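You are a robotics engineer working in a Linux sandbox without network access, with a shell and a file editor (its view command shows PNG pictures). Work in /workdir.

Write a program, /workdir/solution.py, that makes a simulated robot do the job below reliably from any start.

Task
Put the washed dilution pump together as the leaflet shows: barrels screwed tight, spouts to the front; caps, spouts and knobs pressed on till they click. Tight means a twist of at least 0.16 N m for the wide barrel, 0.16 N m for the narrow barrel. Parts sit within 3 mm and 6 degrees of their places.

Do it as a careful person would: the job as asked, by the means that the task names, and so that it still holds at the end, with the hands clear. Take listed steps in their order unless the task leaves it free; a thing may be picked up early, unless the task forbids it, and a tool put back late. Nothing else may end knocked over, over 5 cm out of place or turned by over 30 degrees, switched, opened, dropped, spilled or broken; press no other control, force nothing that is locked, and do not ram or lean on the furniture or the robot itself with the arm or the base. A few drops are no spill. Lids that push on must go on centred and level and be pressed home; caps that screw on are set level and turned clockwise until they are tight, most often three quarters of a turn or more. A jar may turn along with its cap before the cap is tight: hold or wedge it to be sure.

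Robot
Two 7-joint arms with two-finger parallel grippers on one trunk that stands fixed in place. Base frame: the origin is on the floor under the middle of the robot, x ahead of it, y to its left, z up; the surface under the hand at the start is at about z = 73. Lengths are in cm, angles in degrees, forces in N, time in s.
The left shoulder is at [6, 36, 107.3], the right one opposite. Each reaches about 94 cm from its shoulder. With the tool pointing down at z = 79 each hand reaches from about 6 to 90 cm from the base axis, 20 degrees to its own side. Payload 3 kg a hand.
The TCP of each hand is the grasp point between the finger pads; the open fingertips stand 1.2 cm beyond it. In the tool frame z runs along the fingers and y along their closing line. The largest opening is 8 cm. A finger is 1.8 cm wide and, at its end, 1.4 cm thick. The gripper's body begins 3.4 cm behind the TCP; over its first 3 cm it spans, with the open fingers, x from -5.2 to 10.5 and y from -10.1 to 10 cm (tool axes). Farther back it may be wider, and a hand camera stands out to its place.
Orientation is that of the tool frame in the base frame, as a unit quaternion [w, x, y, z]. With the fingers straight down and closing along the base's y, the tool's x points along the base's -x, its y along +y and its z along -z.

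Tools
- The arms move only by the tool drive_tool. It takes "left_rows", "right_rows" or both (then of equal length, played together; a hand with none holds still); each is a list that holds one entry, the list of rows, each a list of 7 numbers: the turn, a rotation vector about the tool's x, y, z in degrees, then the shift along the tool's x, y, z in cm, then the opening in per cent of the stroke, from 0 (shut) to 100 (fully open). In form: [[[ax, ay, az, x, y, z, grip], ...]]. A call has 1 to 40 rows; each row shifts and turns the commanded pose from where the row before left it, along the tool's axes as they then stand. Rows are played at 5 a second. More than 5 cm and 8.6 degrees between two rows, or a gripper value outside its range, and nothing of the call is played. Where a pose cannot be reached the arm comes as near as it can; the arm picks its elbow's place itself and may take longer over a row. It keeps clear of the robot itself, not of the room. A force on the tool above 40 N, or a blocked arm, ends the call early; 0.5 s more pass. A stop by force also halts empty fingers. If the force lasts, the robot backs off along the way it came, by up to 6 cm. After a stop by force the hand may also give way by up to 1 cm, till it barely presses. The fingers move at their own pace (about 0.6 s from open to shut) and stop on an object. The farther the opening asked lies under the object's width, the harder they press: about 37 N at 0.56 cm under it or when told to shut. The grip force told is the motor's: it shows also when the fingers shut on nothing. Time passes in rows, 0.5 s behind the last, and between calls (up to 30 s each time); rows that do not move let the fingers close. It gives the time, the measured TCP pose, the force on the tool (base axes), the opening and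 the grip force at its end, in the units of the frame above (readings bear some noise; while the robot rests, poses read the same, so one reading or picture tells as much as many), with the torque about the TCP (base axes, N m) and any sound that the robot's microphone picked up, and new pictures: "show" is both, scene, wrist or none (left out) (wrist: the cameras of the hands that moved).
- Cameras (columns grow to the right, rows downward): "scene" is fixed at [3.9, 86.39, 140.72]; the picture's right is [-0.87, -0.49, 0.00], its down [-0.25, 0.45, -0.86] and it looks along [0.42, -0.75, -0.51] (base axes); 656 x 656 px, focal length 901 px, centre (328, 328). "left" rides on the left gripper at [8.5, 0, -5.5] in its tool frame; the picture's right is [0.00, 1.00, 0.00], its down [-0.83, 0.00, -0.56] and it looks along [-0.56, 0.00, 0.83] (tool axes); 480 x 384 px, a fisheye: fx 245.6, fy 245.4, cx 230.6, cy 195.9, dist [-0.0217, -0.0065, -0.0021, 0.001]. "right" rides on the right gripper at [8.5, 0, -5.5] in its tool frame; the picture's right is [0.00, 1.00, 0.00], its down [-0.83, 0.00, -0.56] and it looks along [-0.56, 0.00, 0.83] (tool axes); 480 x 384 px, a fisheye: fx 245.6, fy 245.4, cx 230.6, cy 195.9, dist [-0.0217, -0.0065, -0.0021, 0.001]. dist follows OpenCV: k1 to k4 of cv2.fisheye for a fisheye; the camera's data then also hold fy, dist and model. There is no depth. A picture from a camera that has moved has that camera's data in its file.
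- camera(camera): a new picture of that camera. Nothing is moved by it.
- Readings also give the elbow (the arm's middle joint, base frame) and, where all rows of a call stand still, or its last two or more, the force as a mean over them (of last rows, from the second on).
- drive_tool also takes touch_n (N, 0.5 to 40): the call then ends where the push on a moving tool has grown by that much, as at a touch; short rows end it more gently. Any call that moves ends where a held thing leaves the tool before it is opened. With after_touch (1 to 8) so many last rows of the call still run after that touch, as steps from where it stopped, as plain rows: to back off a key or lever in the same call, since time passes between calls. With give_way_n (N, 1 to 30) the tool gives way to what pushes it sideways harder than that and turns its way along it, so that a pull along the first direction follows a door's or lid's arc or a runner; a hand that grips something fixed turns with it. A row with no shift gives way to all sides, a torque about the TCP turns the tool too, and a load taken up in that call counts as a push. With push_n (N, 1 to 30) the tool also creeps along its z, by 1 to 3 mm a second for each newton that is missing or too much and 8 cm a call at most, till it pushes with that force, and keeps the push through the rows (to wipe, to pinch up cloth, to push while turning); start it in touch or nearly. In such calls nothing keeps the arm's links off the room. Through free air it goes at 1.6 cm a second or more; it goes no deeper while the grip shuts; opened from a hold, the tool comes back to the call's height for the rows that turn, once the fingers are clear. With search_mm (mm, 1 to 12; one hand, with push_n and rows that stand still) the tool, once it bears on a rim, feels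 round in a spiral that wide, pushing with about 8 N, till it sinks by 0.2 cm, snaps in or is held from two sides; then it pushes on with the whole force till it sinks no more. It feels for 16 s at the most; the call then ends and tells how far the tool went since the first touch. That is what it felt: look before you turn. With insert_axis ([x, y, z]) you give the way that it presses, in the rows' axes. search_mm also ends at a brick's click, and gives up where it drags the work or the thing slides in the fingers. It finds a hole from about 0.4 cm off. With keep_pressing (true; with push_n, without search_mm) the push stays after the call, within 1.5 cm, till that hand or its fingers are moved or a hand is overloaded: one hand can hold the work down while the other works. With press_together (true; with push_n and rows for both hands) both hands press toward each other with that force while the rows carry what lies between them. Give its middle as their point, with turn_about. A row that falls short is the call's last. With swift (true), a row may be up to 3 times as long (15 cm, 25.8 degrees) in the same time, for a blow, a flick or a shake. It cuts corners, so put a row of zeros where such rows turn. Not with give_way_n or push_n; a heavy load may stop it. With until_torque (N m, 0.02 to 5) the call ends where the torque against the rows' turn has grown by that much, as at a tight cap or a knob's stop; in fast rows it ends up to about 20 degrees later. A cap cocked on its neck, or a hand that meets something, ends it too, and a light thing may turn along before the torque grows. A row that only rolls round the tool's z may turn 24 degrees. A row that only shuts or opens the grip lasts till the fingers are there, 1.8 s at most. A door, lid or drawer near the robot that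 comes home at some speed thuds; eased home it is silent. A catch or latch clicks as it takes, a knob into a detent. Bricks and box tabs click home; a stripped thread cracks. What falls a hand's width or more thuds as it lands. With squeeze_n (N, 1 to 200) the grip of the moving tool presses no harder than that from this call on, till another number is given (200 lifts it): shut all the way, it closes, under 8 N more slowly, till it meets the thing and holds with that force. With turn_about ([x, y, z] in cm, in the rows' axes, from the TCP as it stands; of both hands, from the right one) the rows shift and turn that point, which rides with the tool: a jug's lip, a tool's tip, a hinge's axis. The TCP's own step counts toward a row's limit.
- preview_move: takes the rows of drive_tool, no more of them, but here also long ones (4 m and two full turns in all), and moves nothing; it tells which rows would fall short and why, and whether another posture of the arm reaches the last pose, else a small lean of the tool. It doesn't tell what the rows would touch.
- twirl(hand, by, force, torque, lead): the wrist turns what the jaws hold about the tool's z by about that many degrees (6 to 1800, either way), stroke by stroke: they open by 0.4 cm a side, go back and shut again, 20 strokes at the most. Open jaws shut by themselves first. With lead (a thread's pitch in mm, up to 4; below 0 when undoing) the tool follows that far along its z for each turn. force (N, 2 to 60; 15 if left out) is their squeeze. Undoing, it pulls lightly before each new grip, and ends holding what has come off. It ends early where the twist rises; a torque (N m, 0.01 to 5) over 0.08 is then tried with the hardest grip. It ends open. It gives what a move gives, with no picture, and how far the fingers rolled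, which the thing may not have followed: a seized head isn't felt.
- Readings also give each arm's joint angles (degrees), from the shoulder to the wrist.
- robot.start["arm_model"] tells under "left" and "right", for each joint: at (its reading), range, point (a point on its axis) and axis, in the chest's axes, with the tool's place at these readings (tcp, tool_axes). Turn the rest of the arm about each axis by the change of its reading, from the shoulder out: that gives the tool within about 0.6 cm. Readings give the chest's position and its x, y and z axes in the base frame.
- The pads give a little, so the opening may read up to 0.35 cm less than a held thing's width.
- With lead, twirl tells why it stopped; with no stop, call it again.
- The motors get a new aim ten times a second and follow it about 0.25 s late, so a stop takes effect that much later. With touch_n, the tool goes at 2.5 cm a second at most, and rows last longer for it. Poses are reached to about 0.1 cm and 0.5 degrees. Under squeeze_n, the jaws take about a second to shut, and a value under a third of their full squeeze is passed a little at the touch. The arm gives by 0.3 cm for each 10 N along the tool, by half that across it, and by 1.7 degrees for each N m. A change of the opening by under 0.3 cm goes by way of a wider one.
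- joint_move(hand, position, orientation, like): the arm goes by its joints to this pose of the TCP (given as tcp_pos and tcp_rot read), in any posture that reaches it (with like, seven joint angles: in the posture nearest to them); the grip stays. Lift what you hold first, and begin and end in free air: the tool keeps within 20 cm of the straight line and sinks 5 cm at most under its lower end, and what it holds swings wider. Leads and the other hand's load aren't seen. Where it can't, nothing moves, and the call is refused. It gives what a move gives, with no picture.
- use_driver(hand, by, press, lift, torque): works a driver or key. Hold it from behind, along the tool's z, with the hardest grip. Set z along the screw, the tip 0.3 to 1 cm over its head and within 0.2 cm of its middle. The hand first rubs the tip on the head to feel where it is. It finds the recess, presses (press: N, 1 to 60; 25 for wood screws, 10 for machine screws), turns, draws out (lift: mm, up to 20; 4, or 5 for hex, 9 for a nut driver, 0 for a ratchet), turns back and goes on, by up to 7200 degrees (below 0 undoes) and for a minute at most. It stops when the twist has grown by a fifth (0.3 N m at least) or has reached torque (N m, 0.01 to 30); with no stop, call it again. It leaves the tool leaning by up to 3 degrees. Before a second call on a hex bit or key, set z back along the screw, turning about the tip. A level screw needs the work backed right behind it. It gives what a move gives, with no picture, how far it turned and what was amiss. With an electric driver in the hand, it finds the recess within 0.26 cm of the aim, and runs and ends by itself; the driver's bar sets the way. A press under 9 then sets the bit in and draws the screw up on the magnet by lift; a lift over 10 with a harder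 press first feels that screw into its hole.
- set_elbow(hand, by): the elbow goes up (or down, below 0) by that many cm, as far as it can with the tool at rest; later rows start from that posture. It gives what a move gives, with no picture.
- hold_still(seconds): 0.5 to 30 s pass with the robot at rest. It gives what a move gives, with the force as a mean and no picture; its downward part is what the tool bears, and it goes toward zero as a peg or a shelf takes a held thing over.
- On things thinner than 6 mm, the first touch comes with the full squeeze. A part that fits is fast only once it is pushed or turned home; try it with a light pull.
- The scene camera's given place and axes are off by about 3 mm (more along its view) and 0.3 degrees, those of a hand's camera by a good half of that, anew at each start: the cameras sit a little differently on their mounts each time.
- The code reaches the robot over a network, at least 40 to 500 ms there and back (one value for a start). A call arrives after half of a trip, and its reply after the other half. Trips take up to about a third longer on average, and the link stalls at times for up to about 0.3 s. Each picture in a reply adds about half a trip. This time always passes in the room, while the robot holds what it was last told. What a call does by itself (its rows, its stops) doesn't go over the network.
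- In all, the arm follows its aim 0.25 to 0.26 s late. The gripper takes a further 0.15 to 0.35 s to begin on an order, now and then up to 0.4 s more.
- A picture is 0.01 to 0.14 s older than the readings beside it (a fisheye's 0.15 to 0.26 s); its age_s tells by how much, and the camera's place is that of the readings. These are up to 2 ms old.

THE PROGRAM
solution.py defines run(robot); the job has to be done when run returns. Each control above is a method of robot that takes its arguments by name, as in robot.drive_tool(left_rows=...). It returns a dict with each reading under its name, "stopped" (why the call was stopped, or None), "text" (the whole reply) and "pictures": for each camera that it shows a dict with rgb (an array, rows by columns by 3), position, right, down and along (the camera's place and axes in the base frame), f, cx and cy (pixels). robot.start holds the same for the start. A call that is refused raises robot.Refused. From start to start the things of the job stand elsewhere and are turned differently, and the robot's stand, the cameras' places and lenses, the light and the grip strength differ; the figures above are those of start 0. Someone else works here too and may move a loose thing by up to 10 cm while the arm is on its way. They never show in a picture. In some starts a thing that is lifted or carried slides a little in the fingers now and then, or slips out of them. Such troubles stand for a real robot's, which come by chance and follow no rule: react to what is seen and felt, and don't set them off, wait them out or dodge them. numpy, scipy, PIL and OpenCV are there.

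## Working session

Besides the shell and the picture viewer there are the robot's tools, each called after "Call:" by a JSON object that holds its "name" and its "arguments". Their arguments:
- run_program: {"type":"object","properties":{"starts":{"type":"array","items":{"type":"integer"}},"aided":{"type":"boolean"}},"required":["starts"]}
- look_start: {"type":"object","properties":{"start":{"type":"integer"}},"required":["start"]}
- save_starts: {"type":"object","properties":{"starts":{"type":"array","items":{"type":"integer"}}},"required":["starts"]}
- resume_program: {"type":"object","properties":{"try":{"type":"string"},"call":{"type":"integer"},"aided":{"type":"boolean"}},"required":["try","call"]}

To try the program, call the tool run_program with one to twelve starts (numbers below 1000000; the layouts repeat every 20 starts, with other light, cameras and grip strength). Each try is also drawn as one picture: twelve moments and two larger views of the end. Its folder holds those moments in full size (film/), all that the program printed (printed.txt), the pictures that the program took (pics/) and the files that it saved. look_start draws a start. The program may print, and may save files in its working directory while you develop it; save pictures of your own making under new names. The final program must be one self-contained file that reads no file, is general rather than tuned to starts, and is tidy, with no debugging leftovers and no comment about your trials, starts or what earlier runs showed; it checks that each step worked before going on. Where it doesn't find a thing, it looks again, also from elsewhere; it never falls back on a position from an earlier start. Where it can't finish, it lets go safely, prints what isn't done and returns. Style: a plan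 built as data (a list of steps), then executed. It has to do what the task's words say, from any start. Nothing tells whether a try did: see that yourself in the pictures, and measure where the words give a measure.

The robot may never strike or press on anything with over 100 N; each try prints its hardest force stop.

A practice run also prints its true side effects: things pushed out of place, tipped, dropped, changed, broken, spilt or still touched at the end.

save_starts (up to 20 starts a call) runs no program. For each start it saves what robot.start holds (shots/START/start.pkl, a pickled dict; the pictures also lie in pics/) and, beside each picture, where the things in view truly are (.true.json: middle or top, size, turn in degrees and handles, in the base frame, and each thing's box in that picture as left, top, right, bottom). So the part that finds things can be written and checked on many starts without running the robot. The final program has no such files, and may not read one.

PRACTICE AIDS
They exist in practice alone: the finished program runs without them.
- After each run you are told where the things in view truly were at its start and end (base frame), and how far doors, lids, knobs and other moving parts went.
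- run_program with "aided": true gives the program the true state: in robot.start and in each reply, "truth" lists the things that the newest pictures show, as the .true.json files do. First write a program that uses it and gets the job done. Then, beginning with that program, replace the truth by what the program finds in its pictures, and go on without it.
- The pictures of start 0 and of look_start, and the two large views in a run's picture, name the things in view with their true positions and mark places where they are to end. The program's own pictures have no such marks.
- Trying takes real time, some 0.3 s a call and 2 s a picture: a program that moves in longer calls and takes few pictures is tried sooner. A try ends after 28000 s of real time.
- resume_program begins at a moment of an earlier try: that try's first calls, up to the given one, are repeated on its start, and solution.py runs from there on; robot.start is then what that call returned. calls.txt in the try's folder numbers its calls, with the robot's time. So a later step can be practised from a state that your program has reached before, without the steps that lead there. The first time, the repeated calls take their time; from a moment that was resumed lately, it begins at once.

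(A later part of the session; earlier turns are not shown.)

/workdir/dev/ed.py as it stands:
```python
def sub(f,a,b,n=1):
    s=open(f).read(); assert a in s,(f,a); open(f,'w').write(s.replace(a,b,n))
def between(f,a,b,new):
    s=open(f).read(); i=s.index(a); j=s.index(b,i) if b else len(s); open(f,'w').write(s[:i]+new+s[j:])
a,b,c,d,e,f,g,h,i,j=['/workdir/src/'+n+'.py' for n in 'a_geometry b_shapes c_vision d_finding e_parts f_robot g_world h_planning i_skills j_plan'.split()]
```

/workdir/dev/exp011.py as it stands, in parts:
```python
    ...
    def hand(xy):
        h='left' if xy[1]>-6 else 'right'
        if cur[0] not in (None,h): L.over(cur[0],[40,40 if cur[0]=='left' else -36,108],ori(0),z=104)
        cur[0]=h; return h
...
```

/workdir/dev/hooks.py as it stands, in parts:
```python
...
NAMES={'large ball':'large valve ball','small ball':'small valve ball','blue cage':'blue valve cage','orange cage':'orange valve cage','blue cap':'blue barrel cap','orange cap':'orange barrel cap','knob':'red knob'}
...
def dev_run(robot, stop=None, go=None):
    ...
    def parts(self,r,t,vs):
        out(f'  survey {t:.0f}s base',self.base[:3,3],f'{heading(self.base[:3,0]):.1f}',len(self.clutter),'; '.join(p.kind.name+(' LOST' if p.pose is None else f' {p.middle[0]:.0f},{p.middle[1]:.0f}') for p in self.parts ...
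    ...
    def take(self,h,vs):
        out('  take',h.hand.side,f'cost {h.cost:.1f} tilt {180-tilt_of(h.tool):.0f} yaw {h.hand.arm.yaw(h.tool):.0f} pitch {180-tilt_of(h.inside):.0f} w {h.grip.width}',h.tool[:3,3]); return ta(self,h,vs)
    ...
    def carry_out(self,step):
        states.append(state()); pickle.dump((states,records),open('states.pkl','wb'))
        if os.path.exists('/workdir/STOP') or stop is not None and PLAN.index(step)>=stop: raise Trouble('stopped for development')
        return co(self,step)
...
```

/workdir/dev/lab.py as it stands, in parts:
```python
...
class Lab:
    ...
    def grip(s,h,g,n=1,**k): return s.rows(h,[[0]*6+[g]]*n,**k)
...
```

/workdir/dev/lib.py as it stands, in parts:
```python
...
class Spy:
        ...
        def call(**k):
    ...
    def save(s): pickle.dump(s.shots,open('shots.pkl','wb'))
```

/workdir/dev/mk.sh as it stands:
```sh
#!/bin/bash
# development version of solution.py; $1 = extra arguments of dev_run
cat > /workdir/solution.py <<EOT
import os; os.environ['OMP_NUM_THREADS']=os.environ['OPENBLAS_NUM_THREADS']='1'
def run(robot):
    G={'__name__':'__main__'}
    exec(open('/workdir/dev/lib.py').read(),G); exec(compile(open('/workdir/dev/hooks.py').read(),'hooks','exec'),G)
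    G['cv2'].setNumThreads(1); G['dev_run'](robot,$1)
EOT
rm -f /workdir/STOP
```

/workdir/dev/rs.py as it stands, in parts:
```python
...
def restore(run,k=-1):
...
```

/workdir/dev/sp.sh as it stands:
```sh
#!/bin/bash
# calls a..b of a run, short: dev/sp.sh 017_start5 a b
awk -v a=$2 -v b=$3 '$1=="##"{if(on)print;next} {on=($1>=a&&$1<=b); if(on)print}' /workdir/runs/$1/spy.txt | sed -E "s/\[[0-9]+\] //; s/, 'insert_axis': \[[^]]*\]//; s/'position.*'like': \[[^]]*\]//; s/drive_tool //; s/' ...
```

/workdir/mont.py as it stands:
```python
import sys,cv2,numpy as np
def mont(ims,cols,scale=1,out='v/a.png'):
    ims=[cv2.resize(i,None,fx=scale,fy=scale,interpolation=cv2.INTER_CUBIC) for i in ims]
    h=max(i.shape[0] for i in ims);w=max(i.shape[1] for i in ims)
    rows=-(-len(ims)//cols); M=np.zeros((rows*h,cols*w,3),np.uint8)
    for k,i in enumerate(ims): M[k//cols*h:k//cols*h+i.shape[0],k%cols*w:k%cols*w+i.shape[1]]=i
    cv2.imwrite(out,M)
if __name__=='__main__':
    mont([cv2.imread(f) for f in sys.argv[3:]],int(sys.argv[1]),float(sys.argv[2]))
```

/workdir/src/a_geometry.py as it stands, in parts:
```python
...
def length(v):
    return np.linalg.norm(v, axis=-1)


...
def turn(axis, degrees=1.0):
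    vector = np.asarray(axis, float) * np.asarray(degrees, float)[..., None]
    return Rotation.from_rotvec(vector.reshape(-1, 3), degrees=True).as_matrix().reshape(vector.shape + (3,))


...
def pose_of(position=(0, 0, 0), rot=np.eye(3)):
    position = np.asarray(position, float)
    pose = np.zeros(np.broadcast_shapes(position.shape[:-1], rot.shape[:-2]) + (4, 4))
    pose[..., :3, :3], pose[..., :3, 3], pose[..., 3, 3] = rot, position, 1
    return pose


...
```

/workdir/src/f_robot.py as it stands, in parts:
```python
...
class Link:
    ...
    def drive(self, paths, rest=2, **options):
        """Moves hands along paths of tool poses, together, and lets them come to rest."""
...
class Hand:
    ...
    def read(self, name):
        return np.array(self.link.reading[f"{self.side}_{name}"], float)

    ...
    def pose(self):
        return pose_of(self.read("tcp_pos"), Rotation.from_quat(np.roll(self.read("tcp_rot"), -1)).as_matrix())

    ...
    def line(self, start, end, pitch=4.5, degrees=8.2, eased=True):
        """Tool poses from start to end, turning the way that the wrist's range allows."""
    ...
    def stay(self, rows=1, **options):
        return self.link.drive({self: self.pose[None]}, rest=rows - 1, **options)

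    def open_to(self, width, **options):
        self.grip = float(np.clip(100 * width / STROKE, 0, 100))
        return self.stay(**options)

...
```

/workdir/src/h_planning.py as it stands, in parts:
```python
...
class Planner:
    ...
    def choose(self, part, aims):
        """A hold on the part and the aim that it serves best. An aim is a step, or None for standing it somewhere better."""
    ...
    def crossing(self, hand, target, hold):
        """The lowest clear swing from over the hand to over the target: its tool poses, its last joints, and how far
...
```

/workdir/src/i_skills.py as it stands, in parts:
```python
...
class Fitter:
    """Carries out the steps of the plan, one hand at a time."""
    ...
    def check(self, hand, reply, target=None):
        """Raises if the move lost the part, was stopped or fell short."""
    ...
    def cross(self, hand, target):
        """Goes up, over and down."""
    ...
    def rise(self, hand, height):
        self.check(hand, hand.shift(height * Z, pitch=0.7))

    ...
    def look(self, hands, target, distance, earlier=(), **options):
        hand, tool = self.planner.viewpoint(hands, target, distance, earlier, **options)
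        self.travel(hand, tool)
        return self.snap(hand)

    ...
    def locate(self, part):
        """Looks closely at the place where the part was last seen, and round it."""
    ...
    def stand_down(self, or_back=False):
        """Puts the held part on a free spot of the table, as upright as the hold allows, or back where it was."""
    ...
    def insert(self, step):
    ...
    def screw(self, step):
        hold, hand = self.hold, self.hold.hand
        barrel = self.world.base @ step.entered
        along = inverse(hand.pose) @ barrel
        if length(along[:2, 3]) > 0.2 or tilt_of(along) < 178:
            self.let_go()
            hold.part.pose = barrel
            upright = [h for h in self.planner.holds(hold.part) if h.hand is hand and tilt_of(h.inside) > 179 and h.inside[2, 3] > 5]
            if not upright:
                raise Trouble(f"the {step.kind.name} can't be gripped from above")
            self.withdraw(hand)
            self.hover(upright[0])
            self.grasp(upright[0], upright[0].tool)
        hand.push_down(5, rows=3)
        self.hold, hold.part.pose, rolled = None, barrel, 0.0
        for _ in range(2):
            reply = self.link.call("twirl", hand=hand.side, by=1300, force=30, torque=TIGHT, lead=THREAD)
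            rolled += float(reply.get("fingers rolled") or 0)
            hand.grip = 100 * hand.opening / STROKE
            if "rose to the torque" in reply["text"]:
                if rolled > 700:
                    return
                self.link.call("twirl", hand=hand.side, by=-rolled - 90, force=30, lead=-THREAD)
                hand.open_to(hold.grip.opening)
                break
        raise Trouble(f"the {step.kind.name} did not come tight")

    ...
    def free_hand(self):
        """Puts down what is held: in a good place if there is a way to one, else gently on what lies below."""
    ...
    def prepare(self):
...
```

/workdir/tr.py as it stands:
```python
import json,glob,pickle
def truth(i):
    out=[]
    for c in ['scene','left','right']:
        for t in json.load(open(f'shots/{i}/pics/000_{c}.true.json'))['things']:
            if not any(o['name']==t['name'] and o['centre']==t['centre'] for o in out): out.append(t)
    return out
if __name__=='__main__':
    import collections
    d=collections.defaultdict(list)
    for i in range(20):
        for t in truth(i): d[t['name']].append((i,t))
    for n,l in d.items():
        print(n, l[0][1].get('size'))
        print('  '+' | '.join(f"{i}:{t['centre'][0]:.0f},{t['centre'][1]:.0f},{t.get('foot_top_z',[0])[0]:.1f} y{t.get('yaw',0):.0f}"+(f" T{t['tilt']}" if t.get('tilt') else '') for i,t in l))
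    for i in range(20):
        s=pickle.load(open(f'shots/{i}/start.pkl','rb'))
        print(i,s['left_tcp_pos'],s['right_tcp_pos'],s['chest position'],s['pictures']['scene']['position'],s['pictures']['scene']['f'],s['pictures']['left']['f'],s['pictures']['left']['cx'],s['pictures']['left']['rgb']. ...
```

View /workdir/v/a.png

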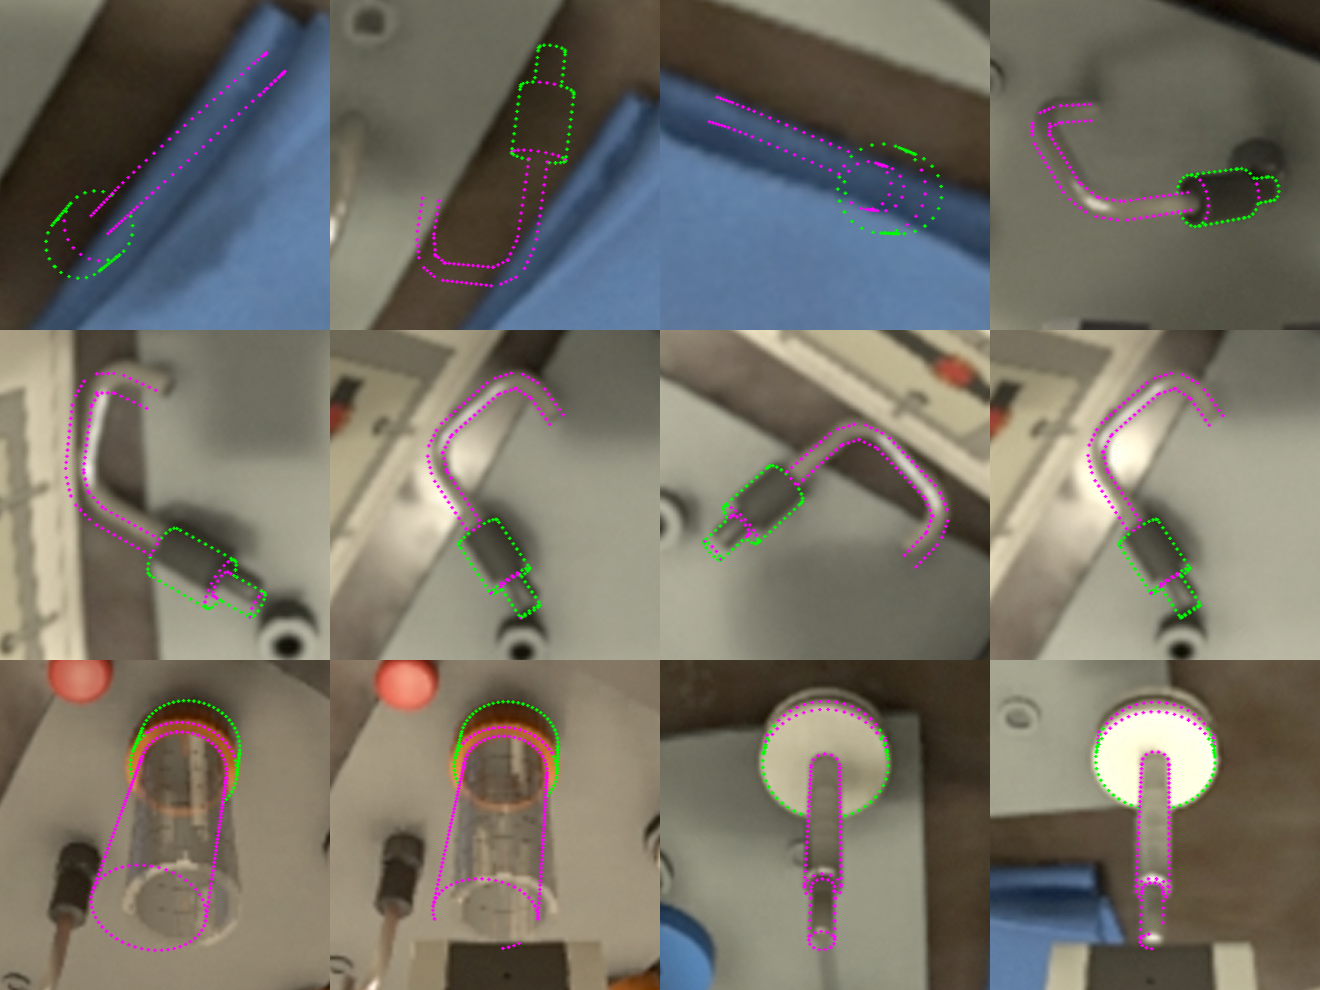

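```bash
cd /workdir && export OMP_NUM_THREADS=1 && cat > t3.py <<'E'
from dev.rs import *
ims=[]
F,W,P,S,V,states,R=restore('018_start8',10)
for i in (84,85,86,87):
    h=[h for h in S[i]['pictures'] if h!='scene'][0]; v=V([(i,h)])[0]
    ims.append(cv2.resize(v.pixels[...,::-1],None,fx=1.4,fy=1.4,interpolation=cv2.INTER_CUBIC))
cv2.imwrite('v/a.png',np.vstack([np.hstack(ims[i:i+2]) for i in range(0,4,2)]))
E
python3 t3.py; cat o1.txt | tail -n +18
```

```text
017_start8 narrow barrel 59 19 0.9s 0.48 0.50 err 0.45 tilt 8/0 | old 6.1s 0.67 0.68 err 0.17 tilt 0/0
017_start8 narrow barrel 62 5.5 0.9s 0.52 0.58 err 0.33 tilt 5/0 | old 1.7s 0.69 0.69 err 0.09 tilt 0/0
017_start8 narrow barrel 62 19 0.8s 0.52 0.62 err 0.26 tilt 3/0 | old 7.0s 0.69 0.69 err 0.09 tilt 0/0
017_start8 wide plunger 67 5.5 1.2s 0.71 0.72 err 0.20 tilt 0/0 | old 5.3s 0.74 0.73 err 0.18 tilt 0/0
017_start8 wide plunger 67 19 1.2s 0.79 0.80 err 19.15 tilt 124/0 | old 6.4s 0.73 0.73 err 0.18 tilt 0/0
```

View /workdir/v/a.png

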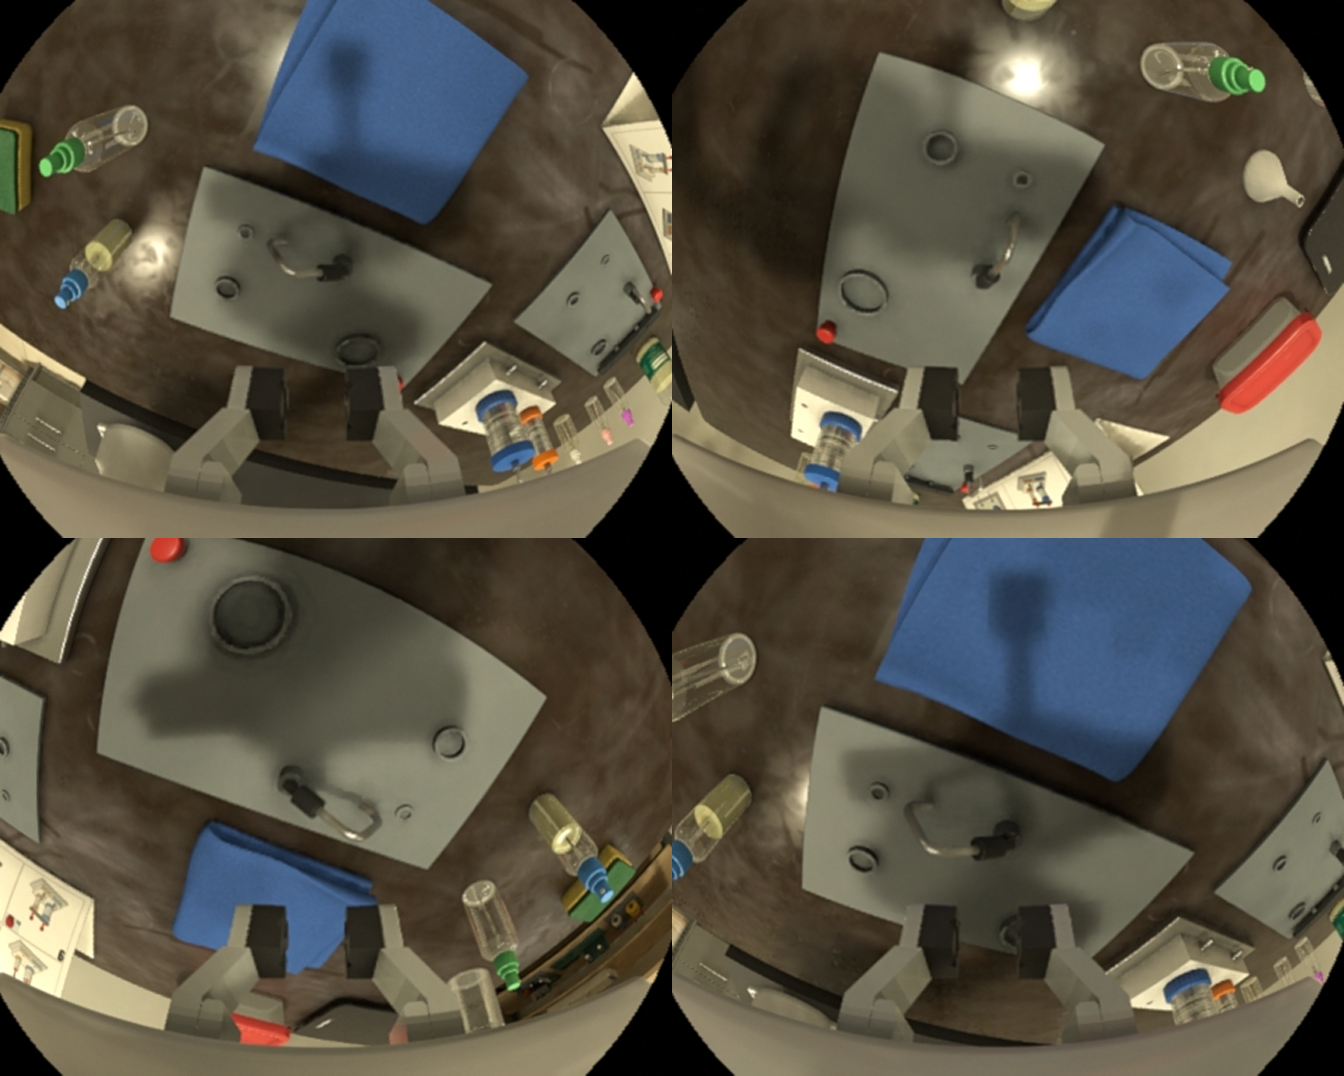

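```bash
cd /workdir && cat dev/lib.py; grep -h -B3 "slipped" runs/01[5-8]_start*/log.txt | cut -c1-170 | tail -70
```

```text
import glob, pickle, sys, time, os
for _f in sorted(glob.glob('/workdir/src/[a-y]_*.py')): exec(compile(open(_f).read(),_f,'exec'))
np.set_printoptions(precision=2,suppress=True,linewidth=170)
def rundir(run): return sorted(glob.glob(f'/workdir/runs/{run}*'))[0]
def load(run): return pickle.load(open(rundir(run)+'/shots.pkl','rb'))
def tool_of(r,h):
    q=r[h+'_tcp_rot']; return pose_of(r[h+'_tcp_pos'],Rotation.from_quat([*q[1:],q[0]]).as_matrix())
def views_of(S,cams=None,names=('left','right')):
    cams={} if cams is None else cams; out=[]
    for r in S:
        for n,p in r['pictures'].items():
            if n in names:
                c=cams.setdefault(n,Camera(p)); v=View(c,p,tool_of(r,n),r[n+'_opening']); v.name=n; v.truth=r.get('truth'); v.clock=r.get('clock'); out.append(v)
    return out
def draw(view,items,size=400,half=None,gamma=.75,dots=True):
    """crop around the first item, with outlines"""
    tr=[view.trace(s,p) for s,p in items]
    px=tr[0][1]; c=(px.min(0)+px.max(0))/2; half=half or (px.max(0)-px.min(0)).max()*.62+4; k=size/(2*half)
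    M=np.array([[k,0,size/2-k*c[0]],[0,k,size/2-k*c[1]]])
    im=cv2.warpAffine(view.pixels[...,::-1].copy(),M,(size,size),flags=cv2.INTER_CUBIC); im=(255*(im/255.)**gamma).astype(np.uint8)
    for t in tr if dots else []:
        for u,pt,s in zip(t[1],t[4],view.sees(t[0],t[1])):
            q=M@[*u,1]
            if s and np.abs(q).max()<1e4: cv2.circle(im,(int(q[0]*16),int(q[1]*16)),18,(0,255,0) if pt else (255,0,255),-1,cv2.LINE_AA,4)
    return im
sys.path.insert(0,'/workdir')
from mont import mont
from tr import truth as start_truth

class Spy:
    """records the robot's replies for offline work"""
    def __init__(s,robot,verbose=False):
        s._r=robot; s.start=robot.start; s.Refused=robot.Refused; s.shots=[robot.start]; s.last=dict(robot.start); s.verbose=verbose; s.truth={}; s.calls=open('spy.txt','w',buffering=1); s.n=0; s.t0=time.time(); s.note(robot.start)
    def note(s,r):
        seen={}
        for t in r.get('truth') or []:
            k=seen.get(t['name'],0); seen[t['name']]=k+1; s.truth[t['name']+('2' if k else '')]=t
    def __getattr__(s,name):
        f=getattr(s._r,name)
        def call(**k):
            s.n+=1
            try: r=f(**k)
            except s.Refused as e:
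                print(s.n,name,'REFUSED',e,{a:np.round(b,2).tolist() if a!='hand' else b for a,b in k.items() if not a.endswith('rows')},file=s.calls); raise
            s.last.update({a:b for a,b in r.items() if b is not None}); s.note(r)
            if r.get('pictures'): s.shots.append(dict(s.last,pictures=r['pictures'],truth=r.get('truth')))
            hs=[h for h in('left','right') if h+'_rows' in k or k.get('hand')==h]
            extra=[l for l in r['text'].split('\n') if l and not l.startswith(('clock','left','right','chest','stops so'))]
            o={a:(len(b[0]) if a.endswith('_rows') else b) for a,b in k.items() if a not in('hand',)}
            L=s.last
            line=f"{s.n} t{L['clock']} [{time.time()-s.t0:.0f}] {name} {o} "+' '.join(f"{h[0]} {L[h+'_tcp_pos']} F{L[h+'_ft_force']} T{L[h+'_ft_torque']} o{L[h+'_opening']} g{L[h+'_grip_force']}" for h in hs if name!='preview_move')+' '+' | '.join(extra)
            print(line,file=s.calls)
            return r
        return call
    def say(s,*a): print('##',*a,file=s.calls)
    def save(s): pickle.dump(s.shots,open('shots.pkl','wb'))
[238 t863]   holds 3.1s 30
[238 t863]   pairing 0.2s 12.3 True
[238 t863]   take right cost 7.9 tilt 4 yaw -106 pitch 0 w 0.5 [ 82.3  -14.81  80.35]
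[247 t902]   the spout slipped from the fingers
--
[197 t586] wide barrel: in place
[201 t594]   recognise narrow barrel 4 1.7s [(59, 'right'), (60, 'right')] ('at [ 76.57 -18.72  78.16] err [ 0.07 -0.02  0.16] tilt 0/0', np.float64(0.68))
[201 t594]   take right cost 0.0 tilt 0 yaw 21 pitch 0 w 2.9 [ 76.59 -18.72  81.41]
[206 t608]   the narrow barrel slipped from the fingers
--
[227 t745] narrow barrel: in place
[232 t755]   recognise wide plunger 4 2.1s [(67, 'left'), (68, 'left')] ('at [59.62 37.94 78.6 ] err [0.02 0.14 0.1 ] tilt 0/0', np.float64(0.73))
[232 t755]   take left cost 0.0 tilt 0 yaw 87 pitch 0 w 0.9 [59.62 37.94 81.27]
[237 t771]   the wide plunger slipped from the fingers
--
[63 t190] small ball: in place
[67 t198]   recognise blue cage 4 1.1s [(25, 'right'), (26, 'right')] ('at [41.21  8.97 74.44] err [-0.09 -0.03  0.14] tilt 1/0', np.float64(0.74))
[67 t198]   take right cost 0.8 tilt 1 yaw 22 pitch 0 w 1.2 [41.21  8.93 76.14]
[76 t219]   the blue cage slipped from the fingers
--
[691 t2046]   left it
[695 t2054]   recognise knob 4 0.8s [(160, 'right'), (161, 'right')] ('at [38.43  2.26 74.  ] err [-0.07 -0.04  0.  ] tilt 5/83', np.float64(0.7))
[695 t2054]   take right cost 0.5 tilt 5 yaw -46 pitch 0 w 2.1 [38.5   2.23 74.75]
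[705 t2078]   the knob slipped from the fingers
--
[212 t555]   left it
[217 t565]   recognise orange cage 4 1.6s [(58, 'right'), (59, 'right')] ('at [ 40.35 -27.87  74.09] err [-0.05  0.03  0.09] tilt 70/68', np.float64(0.64))
[217 t565]   take right cost 9.9 tilt 10 yaw -16 pitch 60 w 1.2 [ 38.75 -27.83  74.66]
[227 t592]   the orange cage slipped from the fingers
--
[114 t414] wide barrel: in place
[118 t424]   recognise narrow barrel 4 3.2s [(40, 'right'), (41, 'right')] ('at [ 81.44 -23.88  78.11] err [-0.06 -0.08  0.11] tilt 0/0', np.float64(0.62))
[118 t424]   take right cost 0.0 tilt 0 yaw 45 pitch 0 w 2.9 [ 81.44 -23.89  81.36]
[125 t445]   the narrow barrel slipped from the fingers
[129 t454]   recognise narrow barrel 4 3.5s [(43, 'right'), (44, 'right')] ('at [ 81.37 -23.7   78.09] err [-0.03 -0.    0.09] tilt 1/0', np.float64(0.63))
[131 t464]   recognise narrow barrel 4 3.2s [(44, 'right'), (45, 'right')] ('at [ 81.38 -23.7   78.09] err [-0.02 -0.    0.09] tilt 0/0', np.float64(0.64))
[131 t464]   take right cost 0.0 tilt 0 yaw 45 pitch 0 w 2.9 [ 81.37 -23.72  81.34]
[138 t486]   the narrow barrel slipped from the fingers
--
[194 t729] narrow plunger: in place
[199 t743]   recognise blue cap 4 1.5s [(63, 'left'), (64, 'left')] ('at [44.46 34.61 73.68] err [-0.04  0.11  0.08] tilt 2/0', np.float64(0.93))
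[199 t743]   take left cost 1.6 tilt 14 yaw -29 pitch 15 w 5.4 [44.45 34.62 74.54]
[207 t765]   the blue cap slipped from the fingers
--
[274 t908]   recognise spout 4 5.1s [(81, 'left'), (82, 'left')] ('at [60.12 26.38 77.15] err [ 0.02  0.08 -0.05] tilt 5/5', np.float64(0.66))
[274 t908]   holds 4.2s 86
[274 t908]   take left cost 2.5 tilt 26 yaw -72 pitch 22 w 0.5 [60.23 25.01 79.89]
[281 t933]   the spout slipped from the fingers
```

```bash
cd /workdir && for r in runs/01[4-8]_start*; do grep -B9 "slipped" $r/spy.txt | grep -E "left the|stopped|slipped|Stopped" | cut -c1-260 | sed "s|^|$(basename $r) |"; done | head -60; dev/sp.sh 018_start7 200 207 | cut -c1-260
```

```text
017_start7 ##   the spout slipped from the fingers
017_start8 ##   the narrow barrel slipped from the fingers
017_start8 ##   the wide plunger slipped from the fingers
018_start0 74 t214.6 [353] joint_move {'position': [54.5833546592011, -2.5173600036866786, 86.55732072986763], 'orientation': [-3.4113729110220743e-06, -0.3828252899951009, 0.9238207600051177, -2.668513145459809e-05], 'like': [34.67655797857709, 24.019103610427234, -0.07
018_start0 ##   the blue cage slipped from the fingers
018_start0 703 t2073.4 [3874] joint_move {'position': [54.553353010987145, -11.624083190982226, 97.58578924563528], 'orientation': [1.3363655308419987e-05, 0.7072153492830557, -0.7069981959062638, 2.334837087859728e-05], 'like': [26.75780869673529, 5.996164506507229, -0.
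018_start0 ##   the knob slipped from the fingers
018_start4 225 t587.6 [975] joint_move {'position': [54.48819048026182, -11.527713802857782, 85.04820208926152], 'orientation': [-0.5000006257698734, -0.00026075391045231284, 0.8660249850659112, -0.00017742243790822563], 'like': [17.497715689503153, 53.866544771349425, 2
018_start4 ##   the orange cage slipped from the fingers
018_start7 123 t440.1 [762] drive_tool {'right_rows': 7} r [81.43, -23.89, 84.45] F[0.8, -0.1, 0.1] T[0.01, -0.01, 0.0] o0.0 g24.3 stopped in row 7 (right hand): the held thing left the tool; the commanded pose is now the measured one
018_start7 ##   the narrow barrel slipped from the fingers
018_start7 136 t481.4 [822] drive_tool {'right_rows': 7} r [81.45, -23.85, 84.33] F[-0.4, -0.7, 1.0] T[0.0, 0.0, 0.0] o0.0 g27.3 stopped in row 7 (right hand): the held thing left the tool; the commanded pose is now the measured one
018_start7 ##   the narrow barrel slipped from the fingers
018_start7 205 t759.6 [1319] drive_tool {'left_rows': 7} l [44.44, 34.6, 77.53] F[0.2, -0.5, 0.1] T[0.01, -0.03, -0.02] o0.02 g26.8 stopped in row 7 (left hand): the held thing left the tool; the commanded pose is now the measured one
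018_start7 ##   the blue cap slipped from the fingers
018_start8 279 t928.8 [1600] drive_tool {'left_rows': 7} l [60.22, 24.97, 82.92] F[-0.7, 0.7, 0.9] T[0.03, 0.01, 0.0] o0.0 g24.2 stopped in row 7 (left hand): the held thing left the tool; the commanded pose is now the measured one
018_start8 ##   the spout slipped from the fingers
200 t748.4 joint_move {} l [44.88,34.38,84.52] F[0.8,-0.7,0.1] T[-0.02,0.03,0.02] o2.22 g0.0 
201 t749.8 {n: 3} l [44.83,34.5,78.5] F[0.4,0.3,-0.2] T[-0.02,0.02,-0.01] o6.76 g0.0 
202 t751.1 {n: 2,show: wrist} l [44.83,34.5,78.51] F[0.0,0.3,-0.3] T[0.0,0.01,-0.01] o6.76 g0.0 
203 t755.0 {n: 13,touch_n: 4} l [44.49,34.61,74.57] F[-0.1,0.3,-0.3] T[-0.06,0.02,0.0] o6.76 g0.0 
204 t756.9 {n: 1} l [44.47,34.61,74.56] F[0.8,-0.2,0.4] T[-0.01,-0.01,0.0] o5.37 g33.6 
205 t759.6 {n: 7} l [44.44,34.6,77.53] F[0.2,-0.5,0.1] T[0.01,-0.03,-0.02] o0.02 g26.8 stopped in row 7 (left hand): the held thing left the tool
206 t761.4 {n: 2} l [44.44,34.6,77.53] F[-0.1,-0.1,0.3] T[0.0,0.03,0.0] o6.69 g0.0 
207 t764.7 {n: 12} l [44.87,34.36,84.48] F[0.1,-0.4,0.8] T[0.01,-0.02,0.01] o6.69 g0.1 
## the blue cap slipped from the fingers
```

```bash
cd /workdir && cat >> dev/hooks.py <<'E'

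def inject(spy, chance, seed=0):
    """makes first takes slip"""
    rng=np.random.default_rng(seed+int(abs(spy.start['left_tcp_pos'][0]*1000+spy.start['right_tcp_pos'][1]*77))); done=set(); cross=Fitter.cross; rise=Fitter.rise; due={}
    def drop(self,hand,path=None):
        hand.grip=100*self.hold.grip.opening/STROKE
        if path is None or len(path)==0: hand.stay(1)
        else: self.link.drive({hand:path},rest=0)
        print(f'  INJECTED {self.hold.part.kind.name} at',hand.pose[:3,3]); hand.open_to(0); self.check(hand,{})
    def rise_(self,hand,height):
        rise(self,hand,height); h=self.hold
        if h and id(h.part) not in done:
            done.add(id(h.part))
            if rng.random()<chance(h.part.kind):
                if rng.random()<.3: drop(self,hand)
                due[id(h)]=rng.random()
    def cross_(self,hand,target):
        h=self.hold
        if h and h.hand is hand and id(h) in due:
            share=due.pop(id(h)); way,_,_=self.planner.crossing(hand,target,h)
            if hand.off(way[0])>.5: hand.go(way[0],pitch=3.0,rest=0)
            path=np.concatenate([hand.line(a,b,3.0,eased=False) for a,b in zip(way,way[1:])]); k=max(0,int(share*len(path))-3)
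            if k: self.link.drive({hand:path[:k]},rest=0)
            drop(self,hand,path[k:k+3])
        return cross(self,hand,target)
    Fitter.cross,Fitter.rise=cross_,rise_
def collect(spy):
    inject(spy,lambda k:1.0); F=Fitter(spy,PLAN); F.prepare(); W=F.world; drops=[]
    order=[4,5,10,11,6,7,12,8,9,2,3,13,14,0,1]
    for k in order:
        step,part=PLAN[k],W.parts[k]
        if os.path.exists('/workdir/STOP'): break
        try:
            if part.last_seen is None: continue
            views=F.locate(part); hold,aim=F.planner.choose(part,[step,None])
            if hold is None: print('  no hold',part.kind.name); continue
            F.take(hold,views)
            F.insert(step) if aim else F.stand_down()
        except Trouble as t: print(' ',t)
        F.free_hand()
        if not part.dropped: continue
        try:
            expected=part.last_seen; views=[]; n0=len(spy.shots); got=[]
            for d in (28,26,22):
                views=views[-1:]+[F.look(F.hands,expected,d,views,without=[part])]; got.append(views[-1].shot)
            def truth():
                T=[t for r in spy.shots[n0:] for t in r.get('truth') or [] if t['name']==NAMES.get(part.kind.name,part.kind.name)]
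                twins=[p.last_seen for p in W.parts if p is not part and p.kind is part.kind and p.last_seen is not None]
                T=[t for t in T if all(length(np.array(t['centre'])-m)>1.5 for m in twins)]
                return T[-1] if T else None
            if truth() is None: spy.camera(camera='scene')
            T=truth(); near=[]
            if T is None: print('  DROP',part.kind.name,'unseen'); part.pose=None
            else:
                c=np.array(T['centre']); print('  DROP',part.kind.name,'went',c-expected,'tilt',T['tilt'],'at',c)
                R=turn(Z,T['yaw'])@turn(Y,T['tilt']); W.put(part,pose_of(c-R@part.kind.shape.middle,R))
                if length((c-expected)[:2])>3 and c[2]>70:
                    views=[]
                    for d in (22,20): views.append(F.look(F.hands,c,d,views,without=[part])); near.append(views[-1].shot)
                    T=truth()
        except Trouble as t: print(' ',t); continue
        drops.append(dict(k=k,expected=expected,views=got,near=near,truth=T,poses=[p.pose for p in W.parts],base=W.base)); pickle.dump(drops,open('drops.pkl','wb')); spy.save()
E
python3 - <<'E'
exec(open('/workdir/dev/ed.py').read())
sub(i,'''        for _ in range(2):
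            reply = self.link.call("twirl"''','''        for _ in range(2):
            reply = self.link.call("twirl"''')
E
dev/mk.sh "go=G['collect']"; cat solution.py; export OMP_NUM_THREADS=1; (ONLY="blue cage,orange cage" timeout 280 python3 t.py 17 4 > o1.txt 2>&1 &); ONLY="knob,blue cage" timeout 280 python3 t.py 0 8 10; sleep 20; cat o1.txt
```

```text
import os; os.environ['OMP_NUM_THREADS']=os.environ['OPENBLAS_NUM_THREADS']='1'
def run(robot):
    G={'__name__':'__main__'}
    exec(open('/workdir/dev/lib.py').read(),G); exec(compile(open('/workdir/dev/hooks.py').read(),'hooks','exec'),G)
    G['cv2'].setNumThreads(1); G['dev_run'](robot,go=G['collect'])
0 blue cage [41.  9. 74.] T0 0.5  left pick 0.3 tilt 0 w1.2 x0.0 | put tilt 0 0 | 2s
0 knob [55. 42. 74.] T180 63.8 STAGE left pick 13.8 tilt 15 w2.1 x0.0 | put tilt 15 180 | 14s
0 knob [69. -5. 75.] T2 2.1  right pick 1.7 tilt 13 w2.1 x0.0 | put tilt 15 0 | 1s
8 blue cage [49. 41. 74.] T128 38.6 STAGE left pick 20.8 tilt 40 w3.1 x0.0 | put tilt 10 80 | 3s
8 knob [49. 10. 75.] T2 0.3  left pick 0.3 tilt 2 w2.1 x0.0 | put tilt 0 0 | 1s
8 knob [ 81. -20.  75.] T1 0.3  right pick 0.2 tilt 1 w2.1 x0.0 | put tilt 0 0 | 1s
10 blue cage [72. 16. 74.] T1 0.2  left pick 0.0 tilt 1 w1.2 x0.0 | put tilt 0 0 | 1s
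10 knob [51. 40. 74.] T83 82.0 STAGE left pick 21.2 tilt 45 w2.3940883034223575 x0.01725458755184711 | put tilt 45 83 | 2s
10 knob [ 71. -13.  75.] T1 1.9  right pick 1.6 tilt 14 w2.1 x0.0 | put tilt 15 0 | 1s
17 blue cage [43. 28. 74.] T1 2.8  left pick 1.9 tilt 16 w1.2 x0.0 | put tilt 15 0 | 2s
17 orange cage [90. 10. 74.] T3 99.0  NONE, blocker wide barrel | 15s
4 blue cage [41. 18. 74.] T3 1.1  left pick 1.0 tilt 3 w1.2 x0.0 | put tilt 0 0 | 2s
4 orange cage [ 84. -15.  74.] T108 99.0  NONE, blocker narrow barrel | 14s
018_start7 narrow barrel 48 19 1.0s 0.25 0.25 err 0.79 tilt 45/0 | old 9.5s 0.62 0.63 err 0.06 tilt 1/0
```

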